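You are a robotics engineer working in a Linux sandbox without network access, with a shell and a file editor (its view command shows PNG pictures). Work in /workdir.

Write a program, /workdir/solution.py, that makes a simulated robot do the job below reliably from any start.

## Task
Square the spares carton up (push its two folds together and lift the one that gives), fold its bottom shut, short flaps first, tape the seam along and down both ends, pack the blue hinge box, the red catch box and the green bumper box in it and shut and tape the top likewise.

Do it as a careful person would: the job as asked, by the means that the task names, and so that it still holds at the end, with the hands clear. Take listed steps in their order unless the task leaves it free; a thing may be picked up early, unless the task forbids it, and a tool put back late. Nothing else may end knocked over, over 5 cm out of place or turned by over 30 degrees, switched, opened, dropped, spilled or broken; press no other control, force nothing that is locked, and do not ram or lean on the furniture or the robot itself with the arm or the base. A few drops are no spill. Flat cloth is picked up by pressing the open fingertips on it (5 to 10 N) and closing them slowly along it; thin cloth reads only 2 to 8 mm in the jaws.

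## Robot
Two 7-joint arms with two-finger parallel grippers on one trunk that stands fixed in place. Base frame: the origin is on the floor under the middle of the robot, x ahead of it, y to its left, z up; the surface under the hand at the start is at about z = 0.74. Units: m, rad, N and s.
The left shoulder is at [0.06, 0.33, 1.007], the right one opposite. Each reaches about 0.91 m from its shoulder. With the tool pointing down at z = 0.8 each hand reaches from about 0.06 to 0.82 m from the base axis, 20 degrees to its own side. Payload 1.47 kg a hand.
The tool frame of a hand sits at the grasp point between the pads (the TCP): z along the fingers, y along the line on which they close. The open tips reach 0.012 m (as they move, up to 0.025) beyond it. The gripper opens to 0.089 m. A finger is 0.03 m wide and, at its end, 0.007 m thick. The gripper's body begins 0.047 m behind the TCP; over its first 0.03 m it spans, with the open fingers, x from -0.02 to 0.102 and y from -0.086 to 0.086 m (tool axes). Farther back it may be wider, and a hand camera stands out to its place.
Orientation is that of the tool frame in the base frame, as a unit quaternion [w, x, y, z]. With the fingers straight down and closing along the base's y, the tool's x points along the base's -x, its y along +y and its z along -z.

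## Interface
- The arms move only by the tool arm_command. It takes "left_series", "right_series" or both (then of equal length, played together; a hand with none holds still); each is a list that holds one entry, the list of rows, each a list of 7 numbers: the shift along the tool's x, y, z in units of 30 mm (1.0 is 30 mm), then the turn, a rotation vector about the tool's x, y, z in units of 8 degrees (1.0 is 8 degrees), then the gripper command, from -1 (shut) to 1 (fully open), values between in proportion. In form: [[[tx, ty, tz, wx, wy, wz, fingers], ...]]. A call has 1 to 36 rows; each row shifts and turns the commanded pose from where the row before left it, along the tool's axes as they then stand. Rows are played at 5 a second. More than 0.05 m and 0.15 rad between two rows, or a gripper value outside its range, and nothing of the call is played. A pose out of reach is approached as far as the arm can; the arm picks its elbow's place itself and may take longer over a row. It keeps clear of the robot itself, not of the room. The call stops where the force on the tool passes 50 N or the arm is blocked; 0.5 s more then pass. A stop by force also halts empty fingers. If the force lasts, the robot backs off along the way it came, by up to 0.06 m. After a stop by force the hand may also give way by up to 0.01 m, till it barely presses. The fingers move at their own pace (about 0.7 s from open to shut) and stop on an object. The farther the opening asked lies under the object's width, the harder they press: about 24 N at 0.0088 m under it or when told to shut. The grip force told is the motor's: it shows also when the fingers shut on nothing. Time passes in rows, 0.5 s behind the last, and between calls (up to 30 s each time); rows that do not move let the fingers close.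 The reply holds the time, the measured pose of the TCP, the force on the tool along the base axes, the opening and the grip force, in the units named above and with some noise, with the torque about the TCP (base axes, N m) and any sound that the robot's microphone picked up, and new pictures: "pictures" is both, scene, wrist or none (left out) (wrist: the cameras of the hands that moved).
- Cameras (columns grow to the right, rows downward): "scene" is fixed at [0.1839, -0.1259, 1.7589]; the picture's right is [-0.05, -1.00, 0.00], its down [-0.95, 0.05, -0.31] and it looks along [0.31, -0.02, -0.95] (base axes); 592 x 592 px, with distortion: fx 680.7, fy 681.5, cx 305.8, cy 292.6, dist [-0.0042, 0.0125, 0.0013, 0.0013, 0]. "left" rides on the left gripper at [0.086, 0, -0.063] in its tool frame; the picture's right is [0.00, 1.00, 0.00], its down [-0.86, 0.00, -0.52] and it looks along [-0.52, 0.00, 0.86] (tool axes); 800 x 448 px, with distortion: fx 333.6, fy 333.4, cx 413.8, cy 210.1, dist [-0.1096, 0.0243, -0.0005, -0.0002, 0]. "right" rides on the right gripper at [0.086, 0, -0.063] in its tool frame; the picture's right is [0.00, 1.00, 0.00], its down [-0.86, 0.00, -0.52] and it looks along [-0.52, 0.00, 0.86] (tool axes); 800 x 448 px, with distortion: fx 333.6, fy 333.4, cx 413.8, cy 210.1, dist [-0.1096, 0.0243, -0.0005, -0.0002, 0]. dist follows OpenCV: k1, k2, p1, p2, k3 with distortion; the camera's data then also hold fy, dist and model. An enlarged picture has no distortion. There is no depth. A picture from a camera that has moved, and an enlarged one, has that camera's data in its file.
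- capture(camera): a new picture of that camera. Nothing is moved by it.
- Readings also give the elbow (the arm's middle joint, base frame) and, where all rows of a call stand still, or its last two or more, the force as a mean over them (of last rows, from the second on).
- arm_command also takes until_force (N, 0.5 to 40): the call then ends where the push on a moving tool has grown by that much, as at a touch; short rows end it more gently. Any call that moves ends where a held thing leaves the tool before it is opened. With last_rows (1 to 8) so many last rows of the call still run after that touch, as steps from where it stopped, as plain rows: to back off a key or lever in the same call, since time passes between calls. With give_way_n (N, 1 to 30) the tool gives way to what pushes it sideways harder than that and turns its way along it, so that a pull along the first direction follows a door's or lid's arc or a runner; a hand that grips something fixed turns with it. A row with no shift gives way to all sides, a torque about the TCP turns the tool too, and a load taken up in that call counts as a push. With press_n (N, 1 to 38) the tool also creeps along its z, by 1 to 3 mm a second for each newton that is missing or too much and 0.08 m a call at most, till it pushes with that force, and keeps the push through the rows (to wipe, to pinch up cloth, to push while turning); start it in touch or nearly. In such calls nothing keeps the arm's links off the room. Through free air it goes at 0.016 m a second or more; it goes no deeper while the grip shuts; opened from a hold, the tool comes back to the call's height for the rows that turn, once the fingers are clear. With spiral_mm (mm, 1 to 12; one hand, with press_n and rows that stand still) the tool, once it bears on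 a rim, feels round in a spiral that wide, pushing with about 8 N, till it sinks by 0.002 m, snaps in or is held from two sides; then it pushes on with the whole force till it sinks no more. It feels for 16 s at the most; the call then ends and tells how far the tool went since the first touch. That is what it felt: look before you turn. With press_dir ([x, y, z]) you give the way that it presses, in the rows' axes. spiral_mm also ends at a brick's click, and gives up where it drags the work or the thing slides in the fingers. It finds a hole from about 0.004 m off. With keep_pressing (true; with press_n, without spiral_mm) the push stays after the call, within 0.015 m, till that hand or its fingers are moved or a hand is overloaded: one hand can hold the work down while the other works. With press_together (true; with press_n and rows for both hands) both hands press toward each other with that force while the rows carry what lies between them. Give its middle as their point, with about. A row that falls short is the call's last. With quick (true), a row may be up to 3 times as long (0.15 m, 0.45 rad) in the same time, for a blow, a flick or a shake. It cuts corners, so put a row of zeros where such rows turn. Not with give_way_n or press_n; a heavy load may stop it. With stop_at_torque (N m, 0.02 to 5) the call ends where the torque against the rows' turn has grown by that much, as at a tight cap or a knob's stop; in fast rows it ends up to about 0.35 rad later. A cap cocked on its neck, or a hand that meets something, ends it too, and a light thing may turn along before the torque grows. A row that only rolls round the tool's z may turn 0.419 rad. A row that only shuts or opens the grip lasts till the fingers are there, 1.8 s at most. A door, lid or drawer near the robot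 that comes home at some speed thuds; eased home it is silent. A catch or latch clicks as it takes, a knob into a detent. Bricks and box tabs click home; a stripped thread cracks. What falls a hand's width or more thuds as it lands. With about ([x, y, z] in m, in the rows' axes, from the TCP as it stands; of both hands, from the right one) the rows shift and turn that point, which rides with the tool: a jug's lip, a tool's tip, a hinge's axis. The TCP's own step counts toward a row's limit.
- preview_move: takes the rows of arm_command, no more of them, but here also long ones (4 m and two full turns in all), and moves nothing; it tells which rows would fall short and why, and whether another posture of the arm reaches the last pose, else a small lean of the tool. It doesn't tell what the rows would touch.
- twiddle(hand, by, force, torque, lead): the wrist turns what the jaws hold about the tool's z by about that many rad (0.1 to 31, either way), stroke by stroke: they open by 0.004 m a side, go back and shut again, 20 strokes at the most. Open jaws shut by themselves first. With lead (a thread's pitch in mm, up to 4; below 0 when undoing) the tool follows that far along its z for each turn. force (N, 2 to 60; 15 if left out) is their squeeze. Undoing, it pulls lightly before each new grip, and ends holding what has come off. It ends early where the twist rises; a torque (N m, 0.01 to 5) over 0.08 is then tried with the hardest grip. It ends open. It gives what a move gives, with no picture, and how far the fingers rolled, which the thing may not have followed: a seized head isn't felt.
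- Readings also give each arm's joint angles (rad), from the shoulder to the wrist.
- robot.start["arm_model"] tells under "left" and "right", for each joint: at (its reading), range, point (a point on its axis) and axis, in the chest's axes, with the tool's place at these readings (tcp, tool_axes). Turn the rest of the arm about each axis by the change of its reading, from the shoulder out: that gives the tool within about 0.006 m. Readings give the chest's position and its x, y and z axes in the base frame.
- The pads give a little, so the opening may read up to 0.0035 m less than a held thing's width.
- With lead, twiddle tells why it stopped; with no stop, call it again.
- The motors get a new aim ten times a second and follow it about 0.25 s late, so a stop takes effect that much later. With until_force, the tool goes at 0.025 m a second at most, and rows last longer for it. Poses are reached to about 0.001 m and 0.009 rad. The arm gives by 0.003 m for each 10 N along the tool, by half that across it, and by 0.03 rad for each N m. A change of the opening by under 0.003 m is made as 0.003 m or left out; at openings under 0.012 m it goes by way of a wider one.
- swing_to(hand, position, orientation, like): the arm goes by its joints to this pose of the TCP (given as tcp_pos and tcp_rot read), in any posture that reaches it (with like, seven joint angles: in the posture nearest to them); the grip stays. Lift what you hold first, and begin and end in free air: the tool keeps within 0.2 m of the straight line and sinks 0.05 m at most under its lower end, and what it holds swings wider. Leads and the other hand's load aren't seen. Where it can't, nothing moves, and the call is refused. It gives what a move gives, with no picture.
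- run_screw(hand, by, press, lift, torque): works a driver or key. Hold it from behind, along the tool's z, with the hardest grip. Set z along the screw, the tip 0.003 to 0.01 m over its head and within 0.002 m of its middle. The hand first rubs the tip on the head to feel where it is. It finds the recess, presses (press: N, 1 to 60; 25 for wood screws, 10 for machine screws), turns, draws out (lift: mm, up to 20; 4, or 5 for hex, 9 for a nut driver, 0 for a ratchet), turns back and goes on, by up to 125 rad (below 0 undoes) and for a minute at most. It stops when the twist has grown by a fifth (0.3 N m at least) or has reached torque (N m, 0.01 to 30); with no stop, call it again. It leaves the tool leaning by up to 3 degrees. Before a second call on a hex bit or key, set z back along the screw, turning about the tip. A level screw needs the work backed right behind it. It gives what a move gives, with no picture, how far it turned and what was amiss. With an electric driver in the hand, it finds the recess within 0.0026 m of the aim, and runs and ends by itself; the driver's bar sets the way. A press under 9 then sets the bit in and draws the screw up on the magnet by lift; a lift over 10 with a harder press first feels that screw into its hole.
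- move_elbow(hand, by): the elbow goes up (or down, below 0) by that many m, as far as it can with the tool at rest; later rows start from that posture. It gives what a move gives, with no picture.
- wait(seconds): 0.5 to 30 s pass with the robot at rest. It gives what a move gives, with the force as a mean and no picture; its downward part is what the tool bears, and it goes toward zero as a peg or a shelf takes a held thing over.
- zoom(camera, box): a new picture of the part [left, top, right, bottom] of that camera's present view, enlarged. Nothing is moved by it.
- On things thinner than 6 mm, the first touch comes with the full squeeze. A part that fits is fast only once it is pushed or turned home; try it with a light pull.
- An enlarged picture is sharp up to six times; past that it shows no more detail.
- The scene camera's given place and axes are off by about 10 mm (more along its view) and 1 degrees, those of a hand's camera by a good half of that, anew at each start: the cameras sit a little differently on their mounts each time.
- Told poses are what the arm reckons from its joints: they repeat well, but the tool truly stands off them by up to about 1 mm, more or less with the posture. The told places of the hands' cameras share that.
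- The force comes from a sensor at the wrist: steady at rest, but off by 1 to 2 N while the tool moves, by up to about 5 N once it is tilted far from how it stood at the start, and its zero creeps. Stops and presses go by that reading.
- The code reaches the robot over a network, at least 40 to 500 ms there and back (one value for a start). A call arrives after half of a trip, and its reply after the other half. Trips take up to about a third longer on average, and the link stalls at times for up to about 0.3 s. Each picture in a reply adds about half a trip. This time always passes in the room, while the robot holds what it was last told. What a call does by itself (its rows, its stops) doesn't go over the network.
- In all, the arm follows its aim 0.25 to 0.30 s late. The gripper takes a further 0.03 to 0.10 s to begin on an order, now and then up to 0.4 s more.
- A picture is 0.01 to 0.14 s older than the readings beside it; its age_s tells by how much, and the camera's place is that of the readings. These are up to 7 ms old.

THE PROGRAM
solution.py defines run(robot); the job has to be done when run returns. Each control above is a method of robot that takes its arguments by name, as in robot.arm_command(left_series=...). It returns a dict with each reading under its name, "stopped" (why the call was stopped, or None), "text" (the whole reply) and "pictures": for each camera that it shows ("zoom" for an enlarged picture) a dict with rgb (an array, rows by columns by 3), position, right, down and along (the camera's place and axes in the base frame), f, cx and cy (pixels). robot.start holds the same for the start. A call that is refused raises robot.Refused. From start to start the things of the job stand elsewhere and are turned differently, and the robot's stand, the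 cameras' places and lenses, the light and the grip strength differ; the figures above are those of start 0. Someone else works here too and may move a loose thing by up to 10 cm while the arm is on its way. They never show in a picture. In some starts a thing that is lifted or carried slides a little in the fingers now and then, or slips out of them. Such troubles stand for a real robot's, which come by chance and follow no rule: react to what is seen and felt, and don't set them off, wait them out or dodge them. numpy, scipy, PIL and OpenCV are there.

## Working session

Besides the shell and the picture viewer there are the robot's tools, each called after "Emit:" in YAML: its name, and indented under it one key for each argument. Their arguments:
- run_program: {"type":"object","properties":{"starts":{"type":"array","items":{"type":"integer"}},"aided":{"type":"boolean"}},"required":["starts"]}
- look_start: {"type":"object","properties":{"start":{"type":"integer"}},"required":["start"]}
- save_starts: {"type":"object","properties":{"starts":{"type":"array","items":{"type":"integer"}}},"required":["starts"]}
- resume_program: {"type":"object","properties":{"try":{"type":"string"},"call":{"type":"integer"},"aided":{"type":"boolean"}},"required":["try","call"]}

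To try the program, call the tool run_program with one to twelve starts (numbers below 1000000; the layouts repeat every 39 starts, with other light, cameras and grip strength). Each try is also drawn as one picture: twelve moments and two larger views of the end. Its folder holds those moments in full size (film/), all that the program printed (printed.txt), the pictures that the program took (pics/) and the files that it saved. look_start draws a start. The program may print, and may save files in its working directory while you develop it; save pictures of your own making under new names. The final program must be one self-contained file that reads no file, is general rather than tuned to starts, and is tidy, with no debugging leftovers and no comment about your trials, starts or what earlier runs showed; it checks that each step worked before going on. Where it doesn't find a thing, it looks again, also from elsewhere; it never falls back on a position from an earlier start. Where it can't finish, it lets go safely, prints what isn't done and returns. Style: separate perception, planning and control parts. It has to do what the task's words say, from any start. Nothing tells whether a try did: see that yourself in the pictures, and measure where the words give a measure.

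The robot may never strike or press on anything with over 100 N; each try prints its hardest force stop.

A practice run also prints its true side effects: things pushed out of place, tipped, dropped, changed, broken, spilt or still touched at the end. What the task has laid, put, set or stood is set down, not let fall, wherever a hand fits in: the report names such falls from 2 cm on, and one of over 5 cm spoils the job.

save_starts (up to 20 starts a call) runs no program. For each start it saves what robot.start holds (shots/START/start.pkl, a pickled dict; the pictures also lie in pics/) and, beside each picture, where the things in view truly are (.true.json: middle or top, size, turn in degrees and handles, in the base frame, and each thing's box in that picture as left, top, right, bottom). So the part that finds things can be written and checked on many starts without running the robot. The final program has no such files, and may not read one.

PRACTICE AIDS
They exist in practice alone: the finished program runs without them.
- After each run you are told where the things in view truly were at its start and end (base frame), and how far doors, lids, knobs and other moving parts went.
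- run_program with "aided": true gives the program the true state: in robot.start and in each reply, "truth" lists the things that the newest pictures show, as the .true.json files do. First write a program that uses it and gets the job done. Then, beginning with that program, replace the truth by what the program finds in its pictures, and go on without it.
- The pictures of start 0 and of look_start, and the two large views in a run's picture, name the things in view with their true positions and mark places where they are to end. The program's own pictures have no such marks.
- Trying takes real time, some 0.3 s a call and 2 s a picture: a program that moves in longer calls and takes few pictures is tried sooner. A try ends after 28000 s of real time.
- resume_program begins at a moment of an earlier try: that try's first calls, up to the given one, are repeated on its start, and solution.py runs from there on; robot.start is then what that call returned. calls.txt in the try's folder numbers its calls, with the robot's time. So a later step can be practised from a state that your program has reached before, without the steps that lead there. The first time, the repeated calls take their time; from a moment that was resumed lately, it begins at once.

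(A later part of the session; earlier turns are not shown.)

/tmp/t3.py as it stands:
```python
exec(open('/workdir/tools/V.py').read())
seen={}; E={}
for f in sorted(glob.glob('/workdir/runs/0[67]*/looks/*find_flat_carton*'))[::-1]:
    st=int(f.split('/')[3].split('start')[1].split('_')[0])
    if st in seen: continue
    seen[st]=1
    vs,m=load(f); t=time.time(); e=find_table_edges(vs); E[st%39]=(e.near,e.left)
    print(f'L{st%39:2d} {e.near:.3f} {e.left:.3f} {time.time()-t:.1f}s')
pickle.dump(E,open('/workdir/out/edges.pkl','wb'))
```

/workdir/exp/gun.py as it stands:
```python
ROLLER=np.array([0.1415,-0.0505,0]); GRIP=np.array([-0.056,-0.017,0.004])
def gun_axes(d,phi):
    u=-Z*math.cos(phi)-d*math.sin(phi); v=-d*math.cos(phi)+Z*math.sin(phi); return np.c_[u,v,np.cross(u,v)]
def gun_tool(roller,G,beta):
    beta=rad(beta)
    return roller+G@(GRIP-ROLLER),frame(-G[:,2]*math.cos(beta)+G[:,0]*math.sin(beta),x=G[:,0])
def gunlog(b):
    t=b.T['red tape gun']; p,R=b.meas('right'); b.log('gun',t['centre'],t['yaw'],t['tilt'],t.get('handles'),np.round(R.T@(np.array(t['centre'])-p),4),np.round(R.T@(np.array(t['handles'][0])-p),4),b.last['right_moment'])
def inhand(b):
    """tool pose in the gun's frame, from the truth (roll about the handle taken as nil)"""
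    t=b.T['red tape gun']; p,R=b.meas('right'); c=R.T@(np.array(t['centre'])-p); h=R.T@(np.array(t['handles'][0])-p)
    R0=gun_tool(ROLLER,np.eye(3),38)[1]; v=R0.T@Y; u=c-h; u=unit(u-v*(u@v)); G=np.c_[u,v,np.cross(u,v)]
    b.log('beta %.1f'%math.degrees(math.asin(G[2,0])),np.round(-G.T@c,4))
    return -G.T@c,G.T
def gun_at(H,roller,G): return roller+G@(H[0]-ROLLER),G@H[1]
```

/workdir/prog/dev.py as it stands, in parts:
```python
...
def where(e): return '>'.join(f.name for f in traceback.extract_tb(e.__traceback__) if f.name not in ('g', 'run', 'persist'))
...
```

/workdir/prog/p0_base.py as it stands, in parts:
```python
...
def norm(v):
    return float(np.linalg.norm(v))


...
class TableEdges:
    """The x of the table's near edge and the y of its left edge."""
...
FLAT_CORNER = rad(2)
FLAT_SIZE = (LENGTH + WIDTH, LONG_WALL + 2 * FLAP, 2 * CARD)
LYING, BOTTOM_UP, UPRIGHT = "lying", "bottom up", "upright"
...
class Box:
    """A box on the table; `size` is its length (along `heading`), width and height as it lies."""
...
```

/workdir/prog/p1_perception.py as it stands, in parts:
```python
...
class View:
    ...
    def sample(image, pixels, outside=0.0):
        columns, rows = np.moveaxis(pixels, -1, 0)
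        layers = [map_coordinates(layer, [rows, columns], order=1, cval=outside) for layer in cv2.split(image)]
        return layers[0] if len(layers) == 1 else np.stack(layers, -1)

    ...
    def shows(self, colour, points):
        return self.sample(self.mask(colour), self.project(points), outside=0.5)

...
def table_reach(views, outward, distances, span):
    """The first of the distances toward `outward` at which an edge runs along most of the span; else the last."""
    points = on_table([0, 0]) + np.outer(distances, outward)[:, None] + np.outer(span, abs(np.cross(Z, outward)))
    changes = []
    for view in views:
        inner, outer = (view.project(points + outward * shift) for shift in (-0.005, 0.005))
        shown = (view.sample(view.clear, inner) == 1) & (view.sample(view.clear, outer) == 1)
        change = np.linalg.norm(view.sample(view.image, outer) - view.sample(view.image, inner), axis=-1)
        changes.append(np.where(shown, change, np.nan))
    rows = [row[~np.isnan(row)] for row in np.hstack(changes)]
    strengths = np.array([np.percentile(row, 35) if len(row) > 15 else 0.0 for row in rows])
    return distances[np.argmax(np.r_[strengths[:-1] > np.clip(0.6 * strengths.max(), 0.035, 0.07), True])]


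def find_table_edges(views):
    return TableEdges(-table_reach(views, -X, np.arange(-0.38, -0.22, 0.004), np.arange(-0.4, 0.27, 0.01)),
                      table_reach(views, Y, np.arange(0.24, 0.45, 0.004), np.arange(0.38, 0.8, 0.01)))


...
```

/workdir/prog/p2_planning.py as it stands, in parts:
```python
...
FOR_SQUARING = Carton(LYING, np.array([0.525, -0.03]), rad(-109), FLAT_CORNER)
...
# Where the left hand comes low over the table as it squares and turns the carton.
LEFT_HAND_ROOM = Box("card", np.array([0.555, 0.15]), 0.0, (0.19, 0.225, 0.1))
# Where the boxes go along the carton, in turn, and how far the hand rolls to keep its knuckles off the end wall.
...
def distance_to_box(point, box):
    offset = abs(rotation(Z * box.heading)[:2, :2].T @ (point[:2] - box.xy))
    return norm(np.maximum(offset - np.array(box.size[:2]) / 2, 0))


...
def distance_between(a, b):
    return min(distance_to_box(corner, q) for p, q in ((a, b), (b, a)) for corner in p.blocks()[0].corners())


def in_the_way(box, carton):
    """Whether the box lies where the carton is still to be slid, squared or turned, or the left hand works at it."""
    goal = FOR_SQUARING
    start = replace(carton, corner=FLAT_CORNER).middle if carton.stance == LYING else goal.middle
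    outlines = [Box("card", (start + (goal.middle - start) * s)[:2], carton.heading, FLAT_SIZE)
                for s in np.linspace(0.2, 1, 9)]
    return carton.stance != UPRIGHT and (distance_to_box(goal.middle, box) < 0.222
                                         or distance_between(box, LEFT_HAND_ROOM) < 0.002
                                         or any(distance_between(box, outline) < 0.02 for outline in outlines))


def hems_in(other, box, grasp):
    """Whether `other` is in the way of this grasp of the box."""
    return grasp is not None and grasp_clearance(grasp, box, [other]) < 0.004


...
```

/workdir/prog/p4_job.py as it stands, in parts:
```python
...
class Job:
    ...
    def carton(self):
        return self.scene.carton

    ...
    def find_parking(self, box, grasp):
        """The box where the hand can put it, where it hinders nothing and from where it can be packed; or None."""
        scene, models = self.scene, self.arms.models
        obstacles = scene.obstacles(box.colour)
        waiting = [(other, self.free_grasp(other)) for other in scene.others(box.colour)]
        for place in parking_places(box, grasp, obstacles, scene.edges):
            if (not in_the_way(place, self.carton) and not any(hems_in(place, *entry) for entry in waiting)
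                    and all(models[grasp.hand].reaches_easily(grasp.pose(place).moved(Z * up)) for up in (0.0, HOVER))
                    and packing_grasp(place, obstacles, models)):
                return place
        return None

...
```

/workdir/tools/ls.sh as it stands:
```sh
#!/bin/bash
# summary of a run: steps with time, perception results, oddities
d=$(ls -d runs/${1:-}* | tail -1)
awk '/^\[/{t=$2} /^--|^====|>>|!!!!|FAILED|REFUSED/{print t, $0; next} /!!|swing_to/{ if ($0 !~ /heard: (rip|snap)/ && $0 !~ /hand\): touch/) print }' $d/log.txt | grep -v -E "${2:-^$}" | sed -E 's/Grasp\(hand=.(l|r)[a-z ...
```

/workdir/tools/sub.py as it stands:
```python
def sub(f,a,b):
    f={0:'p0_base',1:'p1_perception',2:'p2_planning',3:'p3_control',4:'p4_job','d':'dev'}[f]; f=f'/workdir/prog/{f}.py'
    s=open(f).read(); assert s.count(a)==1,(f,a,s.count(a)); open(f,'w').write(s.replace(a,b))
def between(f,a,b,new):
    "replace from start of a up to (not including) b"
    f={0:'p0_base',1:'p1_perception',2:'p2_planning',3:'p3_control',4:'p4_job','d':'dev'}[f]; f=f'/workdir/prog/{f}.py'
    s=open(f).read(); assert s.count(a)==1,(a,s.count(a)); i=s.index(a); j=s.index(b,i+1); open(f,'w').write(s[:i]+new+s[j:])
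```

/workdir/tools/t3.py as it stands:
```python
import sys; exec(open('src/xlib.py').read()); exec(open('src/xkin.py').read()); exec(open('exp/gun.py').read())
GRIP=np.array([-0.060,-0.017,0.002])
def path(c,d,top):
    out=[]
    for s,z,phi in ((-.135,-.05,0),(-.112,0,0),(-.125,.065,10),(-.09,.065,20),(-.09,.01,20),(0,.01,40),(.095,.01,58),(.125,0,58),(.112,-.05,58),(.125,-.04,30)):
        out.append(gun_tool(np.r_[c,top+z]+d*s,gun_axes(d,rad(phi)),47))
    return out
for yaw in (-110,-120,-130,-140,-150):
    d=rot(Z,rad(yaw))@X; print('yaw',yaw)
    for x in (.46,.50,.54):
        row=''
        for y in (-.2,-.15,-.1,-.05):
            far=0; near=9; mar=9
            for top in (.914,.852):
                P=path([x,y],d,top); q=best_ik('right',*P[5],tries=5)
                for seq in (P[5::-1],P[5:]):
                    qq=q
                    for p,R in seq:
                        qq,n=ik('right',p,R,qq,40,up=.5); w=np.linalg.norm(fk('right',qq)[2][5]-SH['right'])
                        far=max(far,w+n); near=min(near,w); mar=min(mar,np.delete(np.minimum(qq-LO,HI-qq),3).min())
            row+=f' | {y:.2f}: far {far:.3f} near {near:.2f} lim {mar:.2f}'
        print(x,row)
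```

Emit:
run_program:
  starts: [179,145,146,147,149,150,151,152]
  aided: true

```text
start 179: the program ran to its end; ended at 1114 s after 411 calls; force stops 0; side effects: none; picture: runs/078_start179/film.png
truly, at the start (base frame, m): blue hinge box middle [0.498, -0.027, 0.758], turned 48.0 degrees; spares carton inside top [0.629, -0.198, 0.813], turned -127.0 degrees; red catch box middle [0.838, 0.095, 0.759], turned 9.0 degrees; green bumper box middle [0.664, -0.024, 0.754], turned 123.0 degrees; spares carton back bottom flap middle [0.513, -0.285, 0.751], turned to 0.0 degrees (shut 90.0, open 0.0); spares carton right bottom flap middle [0.498, -0.312, 0.744], turned to -0.0 degrees (shut 90.0, open 0.0); spares carton back wall middle [0.582, -0.337, 0.751], turned to 178.0 degrees (shut 90.0, open 0.0); spares carton back top flap middle [0.651, -0.388, 0.751], turned to 0.0 degrees (shut 90.0, open 0.0); spares carton front bottom flap middle [0.596, -0.173, 0.742], turned to 0.0 degrees (shut 90.0, open 0.0); spares carton left bottom flap middle [0.617, -0.151, 0.748], turned to 0.0 degrees (shut 90.0, open 0.0); spares carton left wall middle [0.683, -0.2, 0.748], turned to 2.0 degrees (shut 90.0, open 0.0); spares carton front top flap middle [0.735, -0.276, 0.742], turned to 0.0 degrees (shut 90.0, open 0.0); spares carton left top flap middle [0.749, -0.249, 0.748], turned to 0.0 degrees (shut 90.0, open 0.0)
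truly, at the end (base frame, m): spares carton middle [0.49, -0.221, 0.792], turned -127.0 degrees; spares carton right top flap middle [0.392, -0.231, 0.839], turned to 90.0 degrees (shut 90.0, open 0.0); spares carton right wall middle [0.37, -0.26, 0.792], turned to 89.0 degrees (shut 90.0, open 0.0); spares carton front top flap middle [0.461, -0.2, 0.843], turned to 90.2 degrees (shut 90.0, open 0.0); spares carton back top flap middle [0.403, -0.158, 0.843], turned to 90.3 degrees (shut 90.0, open 0.0); spares carton left top flap middle [0.473, -0.126, 0.839], turned to 90.0 degrees (shut 90.0, open 0.0); spares carton back wall middle [0.374, -0.136, 0.792], turned to 91.0 degrees (shut 90.0, open 0.0); spares carton left wall middle [0.494, -0.097, 0.792], turned to 89.0 degrees (shut 90.0, open 0.0)
truly, parts that move: spares carton back bottom flap turns from 90 (shut) to 0 (open) degrees: 0 at the start, 0 to 90.3 on the way, 90 at the end; spares carton right bottom flap turns from 90 (shut) to 0 (open) degrees: -0 at the start, -0 to 147.9 on the way, 89.7 at the end; spares carton back wall turns from 90 (shut) to 0 (open) degrees: 178 at the start, 45.5 to 178 on the way, 91 at the end; spares carton back top flap turns from 90 (shut) to 0 (open) degrees: 0 at the start, -88.1 to 90.3 on the way, 90.3 at the end; spares carton front bottom flap turns from 90 (shut) to 0 (open) degrees: 0 at the start, -0.1 to 90.3 on the way, 90 at the end; spares carton left bottom flap turns from 90 (shut) to 0 (open) degrees: 0 at the start, 0 to 147.2 on the way, 89.7 at the end; spares carton left wall turns from 90 (shut) to 0 (open) degrees: 2 at the start, 2 to 134.5 on the way, 89 at the end; spares carton front top flap turns from 90 (shut) to 0 (open) degrees: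 0 at the start, -87.4 to 90.3 on the way, 90.2 at the end
finished @411

start 145: the program ran to its end; ended at 1078 s after 461 calls; force stops 0; side effects: none; picture: runs/078_start145/film.png
truly, at the start (base frame, m): spares carton middle [0.52, -0.083, 0.742], turned -91.0 degrees; blue hinge box middle [0.569, 0.114, 0.758], turned -76.0 degrees; spares carton inside top [0.475, -0.082, 0.813], turned -91.0 degrees; red catch box middle [0.763, 0.248, 0.759], turned 18.0 degrees; green bumper box middle [0.748, 0.145, 0.754], turned 77.0 degrees; spares carton back bottom flap middle [0.431, -0.221, 0.751], turned to 0.0 degrees (shut 90.0, open 0.0); spares carton back wall middle [0.517, -0.222, 0.751], turned to 178.0 degrees (shut 90.0, open 0.0); spares carton front bottom flap middle [0.434, -0.081, 0.742], turned to 0.0 degrees (shut 90.0, open 0.0); spares carton left bottom flap middle [0.438, -0.051, 0.748], turned to 0.0 degrees (shut 90.0, open 0.0); spares carton left wall middle [0.521, -0.052, 0.748], turned to 2.0 degrees (shut 90.0, open 0.0); spares carton back top flap middle [0.603, -0.224, 0.751], turned to 0.0 degrees (shut 90.0, open 0.0); spares carton front top flap middle [0.606, -0.084, 0.742], turned to 0.0 degrees (shut 90.0, open 0.0); spares carton left top flap middle [0.603, -0.054, 0.748], turned to 0.0 degrees (shut 90.0, open 0.0)
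truly, at the end (base frame, m): spares carton middle [0.515, -0.237, 0.792], turned -127.0 degrees; spares carton inside top [0.457, -0.193, 0.748], turned -127.0 degrees; spares carton right top flap middle [0.416, -0.247, 0.839], turned to 90.0 degrees (shut 90.0, open 0.0); spares carton right wall middle [0.395, -0.275, 0.792], turned to 89.0 degrees (shut 90.0, open 0.0); spares carton front top flap middle [0.486, -0.215, 0.843], turned to 90.3 degrees (shut 90.0, open 0.0); spares carton back top flap middle [0.427, -0.173, 0.843], turned to 90.3 degrees (shut 90.0, open 0.0); red tape gun middle [0.568, -0.509, 0.769], turned 13.0 degrees; spares carton left top flap middle [0.497, -0.142, 0.839], turned to 90.0 degrees (shut 90.0, open 0.0); spares carton back wall middle [0.399, -0.152, 0.792], turned to 91.0 degrees (shut 90.0, open 0.0); spares carton front bottom flap middle [0.486, -0.215, 0.742], turned to 90.0 degrees (shut 90.0, open 0.0); spares carton back bottom flap middle [0.427, -0.173, 0.742], turned to 90.0 degrees (shut 90.0, open 0.0); spares carton left wall middle [0.518, -0.113, 0.792], turned to 89.0 degrees (shut 90.0, open 0.0); spares carton left bottom flap middle [0.497, -0.142, 0.745], turned to 89.7 degrees (shut 90.0, open 0.0)
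truly, parts that move: spares carton back bottom flap turns from 90 (shut) to 0 (open) degrees: 0 at the start, -1.5 to 90.4 on the way, 90 at the end; spares carton back wall turns from 90 (shut) to 0 (open) degrees: 178 at the start, 45 to 178 on the way, 91 at the end; spares carton front bottom flap turns from 90 (shut) to 0 (open) degrees: 0 at the start, -1.5 to 90.3 on the way, 90 at the end; spares carton left bottom flap turns from 90 (shut) to 0 (open) degrees: 0 at the start, 0 to 142.5 on the way, 89.7 at the end; spares carton left wall turns from 90 (shut) to 0 (open) degrees: 2 at the start, 2 to 135 on the way, 89 at the end; spares carton back top flap turns from 90 (shut) to 0 (open) degrees: 0 at the start, -88.5 to 90.3 on the way, 90.3 at the end; spares carton front top flap turns from 90 (shut) to 0 (open) degrees: 0 at the start, -89.2 to 90.3 on the way, 90.3 at the end; spares carton left top flap turns from 90 (shut) to 0 (open) degrees: 0 at the start, 0 to 140.8 on the way, 90 at the end
retry @95 a hand lost what it held | square_carton>park_boxes><genexpr>>park_box>put_box>set_down>touch
finished @461

start 146: the program ran to its end; ended at 1262 s after 465 calls; force stops 0; side effects: none; picture: runs/078_start146/film.png
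truly, at the start (base frame, m): blue hinge box middle [0.907, 0.241, 0.758], turned 82.0 degrees; spares carton inside top [0.63, 0.2, 0.813], turned -175.0 degrees; red catch box middle [0.841, 0.023, 0.759], turned -176.0 degrees; green bumper box middle [0.864, -0.097, 0.754], turned -96.0 degrees; spares carton back bottom flap middle [0.487, 0.23, 0.751], turned to 0.0 degrees (shut 90.0, open 0.0); spares carton right bottom flap middle [0.458, 0.224, 0.744], turned to -0.0 degrees (shut 90.0, open 0.0); spares carton back wall middle [0.495, 0.144, 0.751], turned to 178.0 degrees (shut 90.0, open 0.0); spares carton right wall middle [0.465, 0.141, 0.744], turned to 2.0 degrees (shut 90.0, open 0.0); spares carton front bottom flap middle [0.627, 0.242, 0.742], turned to 0.0 degrees (shut 90.0, open 0.0); spares carton left bottom flap middle [0.657, 0.241, 0.748], turned to 0.0 degrees (shut 90.0, open 0.0); spares carton right top flap middle [0.472, 0.059, 0.744], turned to -0.0 degrees (shut 90.0, open 0.0); spares carton back top flap middle [0.502, 0.058, 0.751], turned to 0.0 degrees (shut 90.0, open 0.0); spares carton left wall middle [0.664, 0.159, 0.748], turned to 2.0 degrees (shut 90.0, open 0.0); spares carton front top flap middle [0.642, 0.07, 0.742], turned to 0.0 degrees (shut 90.0, open 0.0); spares carton left top flap middle [0.671, 0.076, 0.748], turned to 0.0 degrees (shut 90.0, open 0.0)
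truly, at the end (base frame, m): spares carton middle [0.511, -0.235, 0.792], turned -128.0 degrees; spares carton right top flap middle [0.412, -0.244, 0.839], turned to 90.0 degrees (shut 90.0, open 0.0); spares carton right wall middle [0.391, -0.272, 0.792], turned to 88.9 degrees (shut 90.0, open 0.0); spares carton front top flap middle [0.482, -0.213, 0.843], turned to 90.3 degrees (shut 90.0, open 0.0); spares carton back top flap middle [0.424, -0.17, 0.843], turned to 90.3 degrees (shut 90.0, open 0.0); spares carton left top flap middle [0.494, -0.14, 0.839], turned to 90.0 degrees (shut 90.0, open 0.0); spares carton back wall middle [0.396, -0.149, 0.792], turned to 91.1 degrees (shut 90.0, open 0.0); red tape gun middle [0.65, -0.405, 0.769], turned -4.0 degrees; spares carton left wall middle [0.515, -0.111, 0.792], turned to 88.9 degrees (shut 90.0, open 0.0)
truly, parts that move: spares carton back bottom flap turns from 90 (shut) to 0 (open) degrees: 0 at the start, 0 to 90.3 on the way, 90 at the end; spares carton right bottom flap turns from 90 (shut) to 0 (open) degrees: -0 at the start, -0 to 146.9 on the way, 89.7 at the end; spares carton back wall turns from 90 (shut) to 0 (open) degrees: 178 at the start, 45.3 to 178 on the way, 91.1 at the end; spares carton right wall turns from 90 (shut) to 0 (open) degrees: 2 at the start, 2 to 134.7 on the way, 88.9 at the end; spares carton front bottom flap turns from 90 (shut) to 0 (open) degrees: 0 at the start, -0.1 to 90.3 on the way, 90 at the end; spares carton left bottom flap turns from 90 (shut) to 0 (open) degrees: 0 at the start, 0 to 148.2 on the way, 89.7 at the end; spares carton right top flap turns from 90 (shut) to 0 (open) degrees: -0 at the start, -0.1 to 138.5 on the way, 90 at the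 end; spares carton back top flap turns from 90 (shut) to 0 (open) degrees: 0 at the start, -88.3 to 90.3 on the way, 90.3 at the end
finished @465

start 147: the program ran to its end; ended at 1058 s after 423 calls; force stops 0; side effects: none; picture: runs/078_start147/film.png
truly, at the start (base frame, m): spares carton middle [0.598, -0.128, 0.742], turned -89.0 degrees; blue hinge box middle [0.465, 0.206, 0.758], turned 175.0 degrees; spares carton inside top [0.554, -0.129, 0.813], turned -89.0 degrees; red catch box middle [0.444, 0.038, 0.759], turned 87.0 degrees; green bumper box middle [0.715, 0.064, 0.754], turned -119.0 degrees; spares carton front bottom flap middle [0.512, -0.13, 0.742], turned to 0.0 degrees (shut 90.0, open 0.0); spares carton back bottom flap middle [0.516, -0.27, 0.751], turned to 0.0 degrees (shut 90.0, open 0.0); spares carton left bottom flap middle [0.515, -0.1, 0.748], turned to 0.0 degrees (shut 90.0, open 0.0); spares carton left wall middle [0.598, -0.098, 0.748], turned to 2.0 degrees (shut 90.0, open 0.0); spares carton back wall middle [0.602, -0.268, 0.751], turned to 178.0 degrees (shut 90.0, open 0.0); spares carton left top flap middle [0.68, -0.096, 0.748], turned to 0.0 degrees (shut 90.0, open 0.0); spares carton front top flap middle [0.685, -0.126, 0.742], turned to 0.0 degrees (shut 90.0, open 0.0); spares carton back top flap middle [0.688, -0.266, 0.751], turned to 0.0 degrees (shut 90.0, open 0.0)
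truly, at the end (base frame, m): spares carton middle [0.513, -0.233, 0.792], turned -128.0 degrees; spares carton right top flap middle [0.414, -0.242, 0.839], turned to 89.8 degrees (shut 90.0, open 0.0); spares carton right wall middle [0.393, -0.271, 0.792], turned to 89.0 degrees (shut 90.0, open 0.0); spares carton front top flap middle [0.484, -0.211, 0.843], turned to 90.1 degrees (shut 90.0, open 0.0); spares carton back top flap middle [0.426, -0.169, 0.843], turned to 90.2 degrees (shut 90.0, open 0.0); spares carton left top flap middle [0.496, -0.138, 0.839], turned to 89.8 degrees (shut 90.0, open 0.0); red tape gun middle [0.568, -0.561, 0.769], turned 8.0 degrees; spares carton back wall middle [0.397, -0.147, 0.792], turned to 91.0 degrees (shut 90.0, open 0.0); spares carton left wall middle [0.517, -0.109, 0.792], turned to 89.0 degrees (shut 90.0, open 0.0)
truly, parts that move: spares carton front bottom flap turns from 90 (shut) to 0 (open) degrees: 0 at the start, 0 to 90.3 on the way, 90 at the end; spares carton back bottom flap turns from 90 (shut) to 0 (open) degrees: 0 at the start, 0 to 90.4 on the way, 90 at the end; spares carton left bottom flap turns from 90 (shut) to 0 (open) degrees: 0 at the start, 0 to 142.5 on the way, 89.7 at the end; spares carton left wall turns from 90 (shut) to 0 (open) degrees: 2 at the start, 2 to 135 on the way, 89 at the end; spares carton back wall turns from 90 (shut) to 0 (open) degrees: 178 at the start, 45 to 178 on the way, 91 at the end; spares carton left top flap turns from 90 (shut) to 0 (open) degrees: 0 at the start, 0 to 140.9 on the way, 89.8 at the end; spares carton front top flap turns from 90 (shut) to 0 (open) degrees: 0 at the start, -88.2 to 90.3 on the way, 90.1 at the end; spares carton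 back top flap turns from 90 (shut) to 0 (open) degrees: 0 at the start, -88 to 90.2 on the way, 90.2 at the end
finished @423

start 149: the program ran to its end; ended at 936 s after 423 calls; force stops 0; side effects: none; picture: runs/078_start149/film.png
truly, at the start (base frame, m): spares carton middle [0.524, -0.171, 0.742], turned -66.0 degrees; blue hinge box middle [0.602, 0.036, 0.758], turned -24.0 degrees; spares carton inside top [0.483, -0.189, 0.813], turned -66.0 degrees; red catch box middle [0.74, 0.131, 0.759], turned -100.0 degrees; green bumper box middle [0.464, 0.144, 0.754], turned -145.0 degrees; spares carton back bottom flap middle [0.501, -0.334, 0.751], turned to 0.0 degrees (shut 90.0, open 0.0); spares carton front bottom flap middle [0.445, -0.206, 0.742], turned to 0.0 degrees (shut 90.0, open 0.0); spares carton left bottom flap middle [0.437, -0.177, 0.748], turned to 0.0 degrees (shut 90.0, open 0.0); spares carton left top flap middle [0.588, -0.111, 0.748], turned to 0.0 degrees (shut 90.0, open 0.0); spares carton left wall middle [0.512, -0.144, 0.748], turned to 2.0 degrees (shut 90.0, open 0.0); spares carton back wall middle [0.58, -0.3, 0.751], turned to 178.0 degrees (shut 90.0, open 0.0); spares carton front top flap middle [0.603, -0.137, 0.742], turned to 0.0 degrees (shut 90.0, open 0.0); spares carton back top flap middle [0.66, -0.265, 0.751], turned to 0.0 degrees (shut 90.0, open 0.0); red tape gun middle [0.57, -0.556, 0.769], turned 22.0 degrees
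truly, at the end (base frame, m): spares carton middle [0.511, -0.235, 0.792], turned -128.0 degrees; spares carton right top flap middle [0.412, -0.244, 0.839], turned to 90.0 degrees (shut 90.0, open 0.0); spares carton right wall middle [0.391, -0.273, 0.792], turned to 89.0 degrees (shut 90.0, open 0.0); spares carton front top flap middle [0.483, -0.213, 0.843], turned to 90.2 degrees (shut 90.0, open 0.0); spares carton back top flap middle [0.424, -0.171, 0.843], turned to 90.3 degrees (shut 90.0, open 0.0); spares carton left top flap middle [0.494, -0.14, 0.839], turned to 90.0 degrees (shut 90.0, open 0.0); red tape gun middle [0.57, -0.557, 0.769], turned 17.0 degrees; spares carton back wall middle [0.396, -0.149, 0.792], turned to 91.0 degrees (shut 90.0, open 0.0); spares carton left wall middle [0.516, -0.112, 0.792], turned to 89.0 degrees (shut 90.0, open 0.0)
truly, parts that move: spares carton back bottom flap turns from 90 (shut) to 0 (open) degrees: 0 at the start, 0 to 90.4 on the way, 90 at the end; spares carton front bottom flap turns from 90 (shut) to 0 (open) degrees: 0 at the start, 0 to 90.3 on the way, 90 at the end; spares carton left bottom flap turns from 90 (shut) to 0 (open) degrees: 0 at the start, 0 to 147.6 on the way, 89.7 at the end; spares carton left top flap turns from 90 (shut) to 0 (open) degrees: 0 at the start, 0 to 140.9 on the way, 90 at the end; spares carton left wall turns from 90 (shut) to 0 (open) degrees: 2 at the start, 2 to 135 on the way, 89 at the end; spares carton back wall turns from 90 (shut) to 0 (open) degrees: 178 at the start, 45 to 178 on the way, 91 at the end; spares carton front top flap turns from 90 (shut) to 0 (open) degrees: 0 at the start, -88.1 to 90.3 on the way, 90.2 at the end; spares carton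 back top flap turns from 90 (shut) to 0 (open) degrees: 0 at the start, -89.2 to 90.3 on the way, 90.3 at the end
finished @423

start 150: the program ran to its end; ended at 895 s after 394 calls; force stops 0; side effects: none; picture: runs/078_start150/film.png
truly, at the start (base frame, m): spares carton middle [0.53, -0.091, 0.742], turned -78.0 degrees; blue hinge box middle [0.707, 0.005, 0.758], turned 94.0 degrees; spares carton inside top [0.487, -0.1, 0.813], turned -78.0 degrees; red catch box middle [0.562, 0.146, 0.759], turned 74.0 degrees; green bumper box middle [0.696, 0.189, 0.754], turned -149.0 degrees; spares carton back bottom flap middle [0.475, -0.245, 0.751], turned to 0.0 degrees (shut 90.0, open 0.0); spares carton front bottom flap middle [0.446, -0.109, 0.742], turned to 0.0 degrees (shut 90.0, open 0.0); spares carton left bottom flap middle [0.443, -0.078, 0.748], turned to 0.0 degrees (shut 90.0, open 0.0); spares carton back wall middle [0.56, -0.227, 0.751], turned to 178.0 degrees (shut 90.0, open 0.0); spares carton left wall middle [0.524, -0.061, 0.748], turned to 2.0 degrees (shut 90.0, open 0.0); spares carton back top flap middle [0.644, -0.209, 0.751], turned to 0.0 degrees (shut 90.0, open 0.0); spares carton front top flap middle [0.615, -0.073, 0.742], turned to 0.0 degrees (shut 90.0, open 0.0); spares carton left top flap middle [0.605, -0.044, 0.748], turned to 0.0 degrees (shut 90.0, open 0.0)
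truly, at the end (base frame, m): spares carton middle [0.511, -0.238, 0.792], turned -127.0 degrees; spares carton right top flap middle [0.413, -0.248, 0.839], turned to 90.0 degrees (shut 90.0, open 0.0); spares carton right wall middle [0.391, -0.277, 0.792], turned to 89.0 degrees (shut 90.0, open 0.0); spares carton front top flap middle [0.483, -0.216, 0.843], turned to 90.3 degrees (shut 90.0, open 0.0); spares carton back top flap middle [0.424, -0.175, 0.843], turned to 90.3 degrees (shut 90.0, open 0.0); spares carton left top flap middle [0.494, -0.143, 0.839], turned to 90.0 degrees (shut 90.0, open 0.0); spares carton back wall middle [0.395, -0.153, 0.792], turned to 91.0 degrees (shut 90.0, open 0.0); red tape gun middle [0.551, -0.649, 0.769], turned -16.0 degrees; spares carton left wall middle [0.515, -0.114, 0.792], turned to 89.0 degrees (shut 90.0, open 0.0)
truly, parts that move: spares carton back bottom flap turns from 90 (shut) to 0 (open) degrees: 0 at the start, 0 to 90.3 on the way, 90 at the end; spares carton front bottom flap turns from 90 (shut) to 0 (open) degrees: 0 at the start, 0 to 90.3 on the way, 90 at the end; spares carton left bottom flap turns from 90 (shut) to 0 (open) degrees: 0 at the start, 0 to 143.4 on the way, 89.7 at the end; spares carton back wall turns from 90 (shut) to 0 (open) degrees: 178 at the start, 45 to 178 on the way, 91 at the end; spares carton left wall turns from 90 (shut) to 0 (open) degrees: 2 at the start, 2 to 135 on the way, 89 at the end; spares carton back top flap turns from 90 (shut) to 0 (open) degrees: 0 at the start, -89.1 to 90.3 on the way, 90.3 at the end; spares carton front top flap turns from 90 (shut) to 0 (open) degrees: 0 at the start, -89.6 to 90.3 on the way, 90.3 at the end; spares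 carton left top flap turns from 90 (shut) to 0 (open) degrees: 0 at the start, 0 to 140.9 on the way, 90 at the end
finished @394

start 151: the program ran to its end; ended at 919 s after 416 calls; force stops 0; side effects: none; picture: runs/078_start151/film.png
truly, at the start (base frame, m): blue hinge box middle [0.644, 0.269, 0.758], turned -43.0 degrees; spares carton inside top [0.677, -0.063, 0.813], turned 165.0 degrees; red catch box middle [0.72, 0.119, 0.759], turned -11.0 degrees; green bumper box middle [0.568, 0.097, 0.754], turned 5.0 degrees; spares carton back top flap middle [0.508, -0.154, 0.751], turned to 0.0 degrees (shut 90.0, open 0.0); spares carton right top flap middle [0.48, -0.143, 0.744], turned to -0.0 degrees (shut 90.0, open 0.0); spares carton right wall middle [0.501, -0.063, 0.744], turned to 2.0 degrees (shut 90.0, open 0.0); spares carton back wall middle [0.53, -0.071, 0.751], turned to 178.0 degrees (shut 90.0, open 0.0); spares carton front top flap middle [0.644, -0.19, 0.742], turned to 0.0 degrees (shut 90.0, open 0.0); spares carton right bottom flap middle [0.522, 0.017, 0.744], turned to -0.0 degrees (shut 90.0, open 0.0); spares carton back bottom flap middle [0.552, 0.013, 0.751], turned to 0.0 degrees (shut 90.0, open 0.0); spares carton left top flap middle [0.674, -0.194, 0.748], turned to 0.0 degrees (shut 90.0, open 0.0); spares carton left wall middle [0.695, -0.114, 0.748], turned to 2.0 degrees (shut 90.0, open 0.0); red tape gun middle [0.599, -0.458, 0.769], turned 9.0 degrees; spares carton front bottom flap middle [0.688, -0.023, 0.742], turned to 0.0 degrees (shut 90.0, open 0.0); spares carton left bottom flap middle [0.716, -0.034, 0.748], turned to 0.0 degrees (shut 90.0, open 0.0)
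truly, at the end (base frame, m): spares carton middle [0.497, -0.221, 0.792], turned -128.0 degrees; spares carton right top flap middle [0.399, -0.23, 0.839], turned to 89.8 degrees (shut 90.0, open 0.0); spares carton right wall middle [0.377, -0.259, 0.792], turned to 89.0 degrees (shut 90.0, open 0.0); spares carton front top flap middle [0.469, -0.2, 0.843], turned to 90.1 degrees (shut 90.0, open 0.0); spares carton back top flap middle [0.41, -0.157, 0.843], turned to 90.1 degrees (shut 90.0, open 0.0); red tape gun middle [0.6, -0.46, 0.769], turned 12.0 degrees; spares carton left top flap middle [0.481, -0.126, 0.839], turned to 89.8 degrees (shut 90.0, open 0.0); spares carton back wall middle [0.382, -0.135, 0.792], turned to 91.0 degrees (shut 90.0, open 0.0); spares carton left wall middle [0.502, -0.098, 0.792], turned to 89.0 degrees (shut 90.0, open 0.0)
truly, parts that move: spares carton back top flap turns from 90 (shut) to 0 (open) degrees: 0 at the start, -87.9 to 90.2 on the way, 90.1 at the end; spares carton right top flap turns from 90 (shut) to 0 (open) degrees: -0 at the start, -0.2 to 138.5 on the way, 89.8 at the end; spares carton right wall turns from 90 (shut) to 0 (open) degrees: 2 at the start, 2 to 135 on the way, 89 at the end; spares carton back wall turns from 90 (shut) to 0 (open) degrees: 178 at the start, 45 to 178 on the way, 91 at the end; spares carton front top flap turns from 90 (shut) to 0 (open) degrees: 0 at the start, -88.6 to 90.3 on the way, 90.1 at the end; spares carton right bottom flap turns from 90 (shut) to 0 (open) degrees: -0 at the start, -0.2 to 151.5 on the way, 89.7 at the end; spares carton back bottom flap turns from 90 (shut) to 0 (open) degrees: 0 at the start, 0 to 90.4 on the way, 90 at the end; spares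 carton left top flap turns from 90 (shut) to 0 (open) degrees: 0 at the start, 0 to 140.9 on the way, 89.8 at the end
finished @416

start 152: the program ran to its end; ended at 1097 s after 442 calls; force stops 0; side effects: none; picture: runs/078_start152/film.png
truly, at the start (base frame, m): blue hinge box middle [0.567, 0.09, 0.758], turned 87.0 degrees; spares carton inside top [0.58, -0.058, 0.813], turned -149.0 degrees; red catch box middle [0.656, 0.265, 0.759], turned -154.0 degrees; green bumper box middle [0.658, 0.154, 0.754], turned -126.0 degrees; spares carton right bottom flap middle [0.414, -0.112, 0.744], turned to -0.0 degrees (shut 90.0, open 0.0); spares carton back bottom flap middle [0.438, -0.094, 0.751], turned to 0.0 degrees (shut 90.0, open 0.0); spares carton right wall middle [0.456, -0.183, 0.744], turned to 2.0 degrees (shut 90.0, open 0.0); spares carton back wall middle [0.482, -0.168, 0.751], turned to 178.0 degrees (shut 90.0, open 0.0); spares carton right top flap middle [0.499, -0.254, 0.744], turned to -0.0 degrees (shut 90.0, open 0.0); spares carton back top flap middle [0.527, -0.242, 0.751], turned to 0.0 degrees (shut 90.0, open 0.0); spares carton front bottom flap middle [0.558, -0.022, 0.742], turned to 0.0 degrees (shut 90.0, open 0.0); spares carton left bottom flap middle [0.586, -0.01, 0.748], turned to 0.0 degrees (shut 90.0, open 0.0); spares carton left wall middle [0.628, -0.08, 0.748], turned to 2.0 degrees (shut 90.0, open 0.0); spares carton front top flap middle [0.647, -0.17, 0.742], turned to 0.0 degrees (shut 90.0, open 0.0)
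truly, at the end (base frame, m): spares carton middle [0.494, -0.223, 0.792], turned -128.0 degrees; spares carton inside top [0.437, -0.178, 0.748], turned -128.0 degrees; red catch box middle [0.387, -0.237, 0.766], turned 142.0 degrees; green bumper box middle [0.432, -0.18, 0.757], turned -40.0 degrees; spares carton right top flap middle [0.395, -0.231, 0.839], turned to 90.0 degrees (shut 90.0, open 0.0); spares carton right wall middle [0.373, -0.259, 0.792], turned to 88.9 degrees (shut 90.0, open 0.0); spares carton front top flap middle [0.466, -0.201, 0.843], turned to 90.2 degrees (shut 90.0, open 0.0); spares carton back top flap middle [0.407, -0.158, 0.843], turned to 90.3 degrees (shut 90.0, open 0.0); spares carton left top flap middle [0.478, -0.127, 0.839], turned to 90.0 degrees (shut 90.0, open 0.0); spares carton back wall middle [0.379, -0.136, 0.792], turned to 91.1 degrees (shut 90.0, open 0.0); spares carton front bottom flap middle [0.466, -0.201, 0.742], turned to 90.0 degrees (shut 90.0, open 0.0); spares carton back bottom flap middle [0.407, -0.158, 0.742], turned to 90.0 degrees (shut 90.0, open 0.0); red tape gun middle [0.653, -0.509, 0.769], turned -6.0 degrees; spares carton left wall middle [0.499, -0.099, 0.792], turned to 88.9 degrees (shut 90.0, open 0.0); spares carton left bottom flap middle [0.478, -0.127, 0.745], turned to 89.7 degrees (shut 90.0, open 0.0)
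truly, parts that move: spares carton right bottom flap turns from 90 (shut) to 0 (open) degrees: -0 at the start, -0 to 156.1 on the way, 89.7 at the end; spares carton back bottom flap turns from 90 (shut) to 0 (open) degrees: 0 at the start, 0 to 90.4 on the way, 90 at the end; spares carton right wall turns from 90 (shut) to 0 (open) degrees: 2 at the start, 2 to 134.1 on the way, 88.9 at the end; spares carton back wall turns from 90 (shut) to 0 (open) degrees: 178 at the start, 45.9 to 178 on the way, 91.1 at the end; spares carton right top flap turns from 90 (shut) to 0 (open) degrees: -0 at the start, -0.1 to 138.5 on the way, 90 at the end; spares carton back top flap turns from 90 (shut) to 0 (open) degrees: 0 at the start, -89.1 to 90.3 on the way, 90.3 at the end; spares carton front bottom flap turns from 90 (shut) to 0 (open) degrees: 0 at the start, -0.1 to 90.3 on the way, 90 at the end; spares carton left bottom flap turns from 90 (shut) to 0 (open) degrees: 0 at the start, 0 to 137.5 on the way, 89.7 at the end
retry @24 a hand lost what it held | square_carton>park_boxes><genexpr>>park_box>put_box>move
finished @442
```

```bash
cd /workdir; cat > tools/sm.sh <<'E'
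# sm.sh run : tape lengths (mm down each end) per try + table edges + parking places
cd /workdir; python3 tools/tp.py $1 | awk '{print $2, gsub(/#/,"",$(NF-1))*2+2, gsub(/#/,"",$NF)*2+2}' | paste - - | paste - -
E
bash tools/sm.sh 078; grep -h "find_table_edges" runs/078*/log.txt | sed 's/np.float64//g' | cut -c1-90; grep -B14 -A3 RETRY runs/078_start145/log.txt | cut -c1-170; grep -B9 -A3 RETRY runs/078_start152/log.txt | cut -c1-170; grep -h "^end" runs/078*/log.txt | paste -s
```

```text
bottom 62 64	upright 98 98	bottom 64 60	upright 98 98
bottom 62 62	upright 98 98	bottom 64 60	upright 98 98
bottom 64 64	upright 98 98	bottom 64 62	upright 98 98
bottom 62 62	upright 98 98	bottom 64 62	upright 98 98
  >> find_table_edges[6] TableEdges(near=(0.22399999999999987), left=(0.3840000000000001))
  >> find_table_edges[6] TableEdges(near=(0.352), left=(0.28)) 0.1s
  >> find_table_edges[6] TableEdges(near=(0.22399999999999987), left=(0.3880000000000001))
  >> find_table_edges[6] TableEdges(near=(0.22399999999999987), left=(0.3360000000000001))
  >> find_table_edges[6] TableEdges(near=(0.22399999999999987), left=(0.3360000000000001))
  >> find_table_edges[6] TableEdges(near=(0.2559999999999999), left=(0.3880000000000001)) 
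  >> find_table_edges[6] TableEdges(near=(0.2559999999999999), left=(0.43600000000000017))
  >> find_table_edges[6] TableEdges(near=(0.2559999999999999), left=(0.29200000000000004))
  >> find_box_again[1] green (0.6491,0.2874) h-169.3 s=0.84 ERR (1.1,-1.6) h-0.3 0.0s
-- park_box green @85
-- pick_box green Grasp(hand='left', turn=np.float64(3.141592653589793), lean=np.float64(0.17453292519943295), depth=0.024) @85
  >> find_box_again[1] green (0.6489,0.2874) h-169.4 s=0.84 ERR (0.9,-1.6) h-0.4 0.0s
[87] 198s x3 |l F(-0.3,-0.1,-0.1)
[88] 201s x10 |l F(-0.2,0.0,0.2)
  >> find_box_again[1] green (0.6493,0.2871) h-169.0 s=0.73 ERR (1.3,-1.9) h0.0 0.0s
[90] 202s x3 |l F(0.0,0.2,0.3) g39.7/28
[91] 204s x4 |l F(-0.1,-0.1,-0.3) g39.7/28
-- put_box left pose (0.6480,0.2896,0.7721) z(0.171,0.030,-0.985) @91
[92] 205s x2 |l F(0.0,0.0,0.0) g39.7/28
[93] 207s x4 |l F(-0.1,-0.0,-0.3) g39.7/28
[94] 209s x4 |l F(0.0,-0.1,-0.2) g39.7/28
[95] 210s x20 |l F(-0.3,-0.1,0.1) e(-1,-0,45) g11.2/3 !! stopped in row 5 (left hand): the held thing left the tool
!!!! RETRY Failure('a hand lost what it held') square_carton>park_boxes><genexpr>>park_box>put_box>set_down>touch
   snap lew=2 letf=0 lebf=0 frtf=0 frbf=0 baw=178 batf=0 babf=0
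-- let_go @96
[97] 214s x17 |l F(-0.1,-0.1,0.0)
[17] 70s x3 |l F(0.3,-0.1,-0.1)
[18] 72s x10 |l F(0.2,-0.0,0.4)
  >> find_box_again[1] blue (0.5665,0.0887) h87.1 s=0.69 ERR (-0.5,-1.3) h0.1 0.0s
[20] 75s x3 |l F(0.1,0.1,0.5) e(1,1,1) g52.0/25
[21] 76s x4 |l F(0.4,-0.1,-1.8) g52.0/25
-- put_box left pose (0.5433,0.3197,0.7737) z(0.171,0.030,-0.985) @21
[22] 78s x2 |l F(0.4,0.3,-1.4) g52.0/25
[23] 82s x17 |l F(-0.1,0.1,-1.5) g52.0/24
[24] 84s x4 |l F(-0.3,-0.2,0.4) !! stopped in row 4 (left hand): the held thing left the tool
!!!! RETRY Failure('a hand lost what it held') square_carton>park_boxes><genexpr>>park_box>put_box>move
   snap lebf=0 frbf=0 batf=0 baw=178 lew=2 babf=0
-- let_go @25
[26] 88s x16 |l F(0.3,-0.2,0.3)
end @461 cpu 151	end @465 cpu 221	end @423 cpu 134	end @423 cpu 118	end @394 cpu 110	end @416 cpu 111	end @442 cpu 125	end @411 cpu 145
```

```bash
cd /workdir; bash tools/ls.sh 078_start146 | head -60 | cut -c1-150; grep -c "out of reach" runs/078*/log.txt | paste -s
```

```text
 ==== step 0 finding the things @0
[1] 5s swing_to |l F(0.4,-0.2,0.5) lq(0.09,-0.18,0.23,1.99,-0.17,0.82,0.41) el(0.06,0.32,1.30)
[3] 10s swing_to |r F(-0.3,-0.6,-0.3) rq(0.05,-0.26,-0.04,2.07,-0.01,0.79,0.01) el(0.04,-0.33,1.30)
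24s   >> find_flat_carton[6] lying (0.6336,0.1555) h-175.0 a2.1 (-0,0,0,-0,-0,0,0,0) s=0.93 ERR (0.8,0.2) h0.1 a-0.2 true(0,-0,0,0) 12.8s
24s   >> find_table_edges[6] TableEdges(near=0.352, left=0.28) 0.1s
24s   >> find_gun[6] gun (0.6486,-0.4015,0.7690) h-2.7 s=0.91 ERR (-0.4,-2.5) h0.3  5.0s
24s   >> find_box[6] blue (0.9076,0.2403) h83.3 s=0.93 ERR (0.6,-0.7) h1.3 4.2s
24s   >> find_box[6] red (0.8412,0.0238) h3.1 s=0.91 ERR (0.2,0.8) h-0.9 5.5s
24s   >> find_box[6] green (0.8624,-0.0982) h79.6 s=0.70 ERR (-1.6,-1.2) h-4.4 1.8s
24s ==== step 1 squaring the carton @12
24s -- square_carton @12
24s -- park_boxes @12
24s -- slide_carton lying (0.5574,-0.0531) h-142.0 a2.0 (0,0,0,0,0,0,0,0) @12
78s   >> find_carton[2] lying (0.5569,-0.0418) h-142.5 a2.3 (-0,0,1,0,-0,0,2,0) s=0.94 ERR (0.7,-0.2) h0.1 a-0.0 true(0,0,1,0) 0.3s
78s -- park_boxes @24
78s -- slide_carton lying (0.5250,-0.0300) h-109.0 a2.0 (0,0,0,0,0,0,0,0) @24
[26] 88s swing_to |r F(0.3,0.4,0.2) rq(0.13,-0.32,0.08,2.78,0.35,0.32,0.28) el(0.02,-0.33,1.30)
[39] 113s swing_to |l F(-0.4,0.6,-0.1) lq(0.15,0.24,0.32,1.60,0.07,1.28,1.75) el(0.17,0.30,1.28)
114s   >> find_carton[2] lying (0.5233,-0.0210) h-109.2 a2.4 (-0,0,1,-0,-1,0,1,1) s=0.92 ERR (0.2,-0.7) h0.2 a0.1 true(0,0,0,0) 0.2s
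114s -- park_boxes @42
114s -- park_boxes @42
114s -- pull_box blue @42
142s   >> find_box_again[1] blue (0.9077,0.2397) h82.7 s=0.88 ERR (0.7,-1.3) h0.7 0.0s
156s   >> find_box_again[1] blue (0.9077,0.2396) h82.2 s=0.00 ERR (146.7,28.6) h-0.8 0.0s
156s   >> find_box[1] blue (0.7617,0.2098) h82.3 s=0.89 ERR (0.7,-1.2) h-0.7 0.5s
156s -- pull_box blue @54
178s   >> find_box_again[1] blue (0.7618,0.2112) h82.9 s=0.64 ERR (0.8,0.2) h-0.1 0.0s
178s   >> find_box[1] blue (0.7617,0.2111) h82.9 s=0.63 ERR (0.7,0.1) h-0.1 0.5s
191s   >> find_box_again[1] blue (0.7618,0.2111) h83.0 s=0.00 ERR (145.8,30.1) h0.0 0.0s
191s   >> find_box[1] blue (0.6169,0.1813) h83.2 s=0.61 ERR (0.9,0.3) h0.2 0.6s
191s -- park_box blue @64
191s -- pick_box blue Grasp(hand='left', turn=3.141, lean=0.174, depth=0.024) @64
222s   >> find_box_again[1] blue (0.6148,0.1800) h82.5 s=0.77 ERR (-1.2,-1.0) h-0.5 0.0s
227s   >> find_box_again[1] blue (0.6153,0.1801) h80.9 s=0.67 ERR (-0.7,-0.9) h-2.1 0.0s
231s -- put_box left pose (0.6953,0.1833,0.7737) z(-0.030,0.171,-0.985) @72
248s   >> find_box_again[1] blue (0.6936,0.1842) h-79.8 s=0.64 ERR (-1.4,-0.8) h0.2 0.0s
248s   >> find_box[1] blue (0.6938,0.1841) h99.7 s=0.65 ERR (-1.2,-0.9) h-0.3 0.6s
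248s -- park_box red @79
248s -- pick_box red Grasp(hand='left', turn=0.0, lean=0.907, depth=0.024) @79
282s   >> find_box_again[1] red (0.8416,0.0225) h4.3 s=0.94 ERR (0.6,-0.5) h0.3 0.0s
286s   >> find_box_again[1] red (0.8414,0.0227) h4.4 s=0.65 ERR (0.4,-0.3) h0.4 0.0s
290s -- put_box left pose (0.4265,0.1917,0.7722) z(-0.137,0.776,-0.616) @88
306s   >> find_box_again[1] red (0.4231,0.2011) h99.9 s=0.94 ERR (-0.9,1.1) h-0.1 0.0s
306s -- park_box green @95
306s -- lift_fold @95
365s   >> find_carton[2] lying (0.5220,-0.0231) h-109.3 a25.2 (-0,-1,1,-0,-0,-0,1,1) s=0.87 ERR (0.8,-0.8) h0.0 a-0.0 true(0,-0,0,0) 0.3s
365s -- park_boxes @118
365s -- bend_past_square @118
402s   >> find_carton[2] lying (0.5207,-0.0243) h-109.2 a86.7 (-1,-2,1,-0,-0,1,1,1) s=0.93 ERR (1.3,-0.8) h-0.0 a0.2 true(0,-0,0,0) 0.3s
402s ==== step 2 shutting and taping the bottom @132
402s -- seal bottom up @132
402s -- bring_carton bottom up @132
402s -- carry bottom up (0.4400,-0.1800) h-127.0 a90.0 (-0,1,1,1,-1,-2,1,-0) [-1.18682389  0.38397244] @132
437s   >> find_carton[2] bottom up (0.4390,-0.1797) h-126.8 a90.0 (-1,-1,-0,-1,0,0,1,-0) s=0.84 ERR (2.2,-0.5) h0.0 a-0.0 true(0,-0,0,0) 2.7s
437s -- fold_short_flaps @145
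479s   >> find_carton[2] bottom up (0.4381,-0.1805) h-127.1 a89.2 (-1,89,-0,89,1,-0,0,0) s=0.87 ERR (1.4,-0.6) h0.1 a0.2 true(0,89,0,90) 2.4s
479s -- fold_long_flaps @154
525s   >> find_carton[1] bottom up (0.4415,-0.1847) h-126.8 a88.9 (84,90,54,83,1,0,3,0) s=0.86 ERR (2.1,0.4) h0.4 a-0.0 true(90,90,53,90) 1.0s
525s -- pick_gun @173
532s   >> find_gun[1] gun (0.6485,-0.4021,0.7690) h-3.1 s=0.91 ERR (-0.5,-3.1) h-0.1  0.8s
runs/078_start145/log.txt:0	runs/078_start146/log.txt:0	runs/078_start147/log.txt:0	runs/078_start149/log.txt:0	runs/078_start150/log.txt:0	runs/078_start151/log.txt:0	runs/078_start152/log.txt:0	runs/078_start179/log.txt:0
```

```bash
cd /workdir; cat > /tmp/e.py <<'E'
exec(open('/workdir/tools/sub.py').read())
sub(1,'''        shown = (view.sample(view.clear, inner) == 1) & (view.sample(view.clear, outer) == 1)
        change = np.linalg.norm(view.sample(view.image, outer) - view.sample(view.image, inner), axis=-1)
        changes.append(np.where(shown, change, np.nan))''','''        bare = (view.shows("card", points - outward * 0.008) == 0) & (view.sample(view.clear, outer) == 1)
        change = np.linalg.norm(view.sample(view.image, outer) - view.sample(view.image, inner), axis=-1)
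        changes.append(np.where(bare, change, np.nan))''')
between(2,'def in_the_way(','def hems_in(','''def in_the_way(box, carton, spare=0.0):
    """Whether the box lies where the carton is still to be slid, squared or turned, or the left hand works at it."""
    goal = FOR_SQUARING
    start = replace(carton, corner=FLAT_CORNER).middle if carton.stance == LYING else goal.middle
    outlines = [Box("card", (start + (goal.middle - start) * s)[:2], carton.heading, FLAT_SIZE)
                for s in np.linspace(0.2, 1, 9)]
    room = min(distance_to_box(goal.middle, box) - 0.218, distance_between(box, LEFT_HAND_ROOM) - 0.001,
               *(distance_between(box, outline) - 0.02 for outline in outlines))
    return carton.stance != UPRIGHT and room < spare


''')
sub(2,'0.0, (0.19, 0.225, 0.1))','0.0, (0.185, 0.22, 0.1))')
sub(4,'not in_the_way(place, self.carton) and','not in_the_way(place, self.carton, 0.007) and')
sub(1,'TableEdges(-table_reach','TableEdges(-table_reach')
E
python3 /tmp/e.py; sed -i 's#runs/0\[67\]\*#runs/07[6-8]*#' /tmp/t3.py; sed -i 's#E={}#E=pickle.load(open("/workdir/out/edges.pkl","rb"))#' /tmp/t3.py; python3 /tmp/t3.py | sort | cut -c1-15 | paste - - - - - -; for r in runs/078*; do echo $r $(grep -o -- "-- park_box [a-z]*" $r/log.txt | cut -c13-13 | paste -s -d '') ; done | cut -c15- | paste -s
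```

```text
L 9 0.224 0.388	L10 0.300 0.388	L11 0.256 0.436	L12 0.224 0.436	L13 0.256 0.388	L14 0.256 0.336
L15 0.304 0.436	L16 0.256 0.440	L17 0.304 0.336	L18 0.224 0.436	L19 0.304 0.388	L21 0.224 0.436
L22 0.224 0.436	L23 0.252 0.292	L23 0.256 0.292	L24 0.252 0.436	L25 0.256 0.436	L26 0.304 0.384
L28 0.224 0.384	L29 0.352 0.436	L30 0.224 0.388	L32 0.224 0.336	L33 0.224 0.336	L34 0.256 0.388
L35 0.256 0.436					
145 bbgggb	146 brgg	147 rbrg	149 gbr	150 rb	151 gb	152 brgg	179 bgr
```

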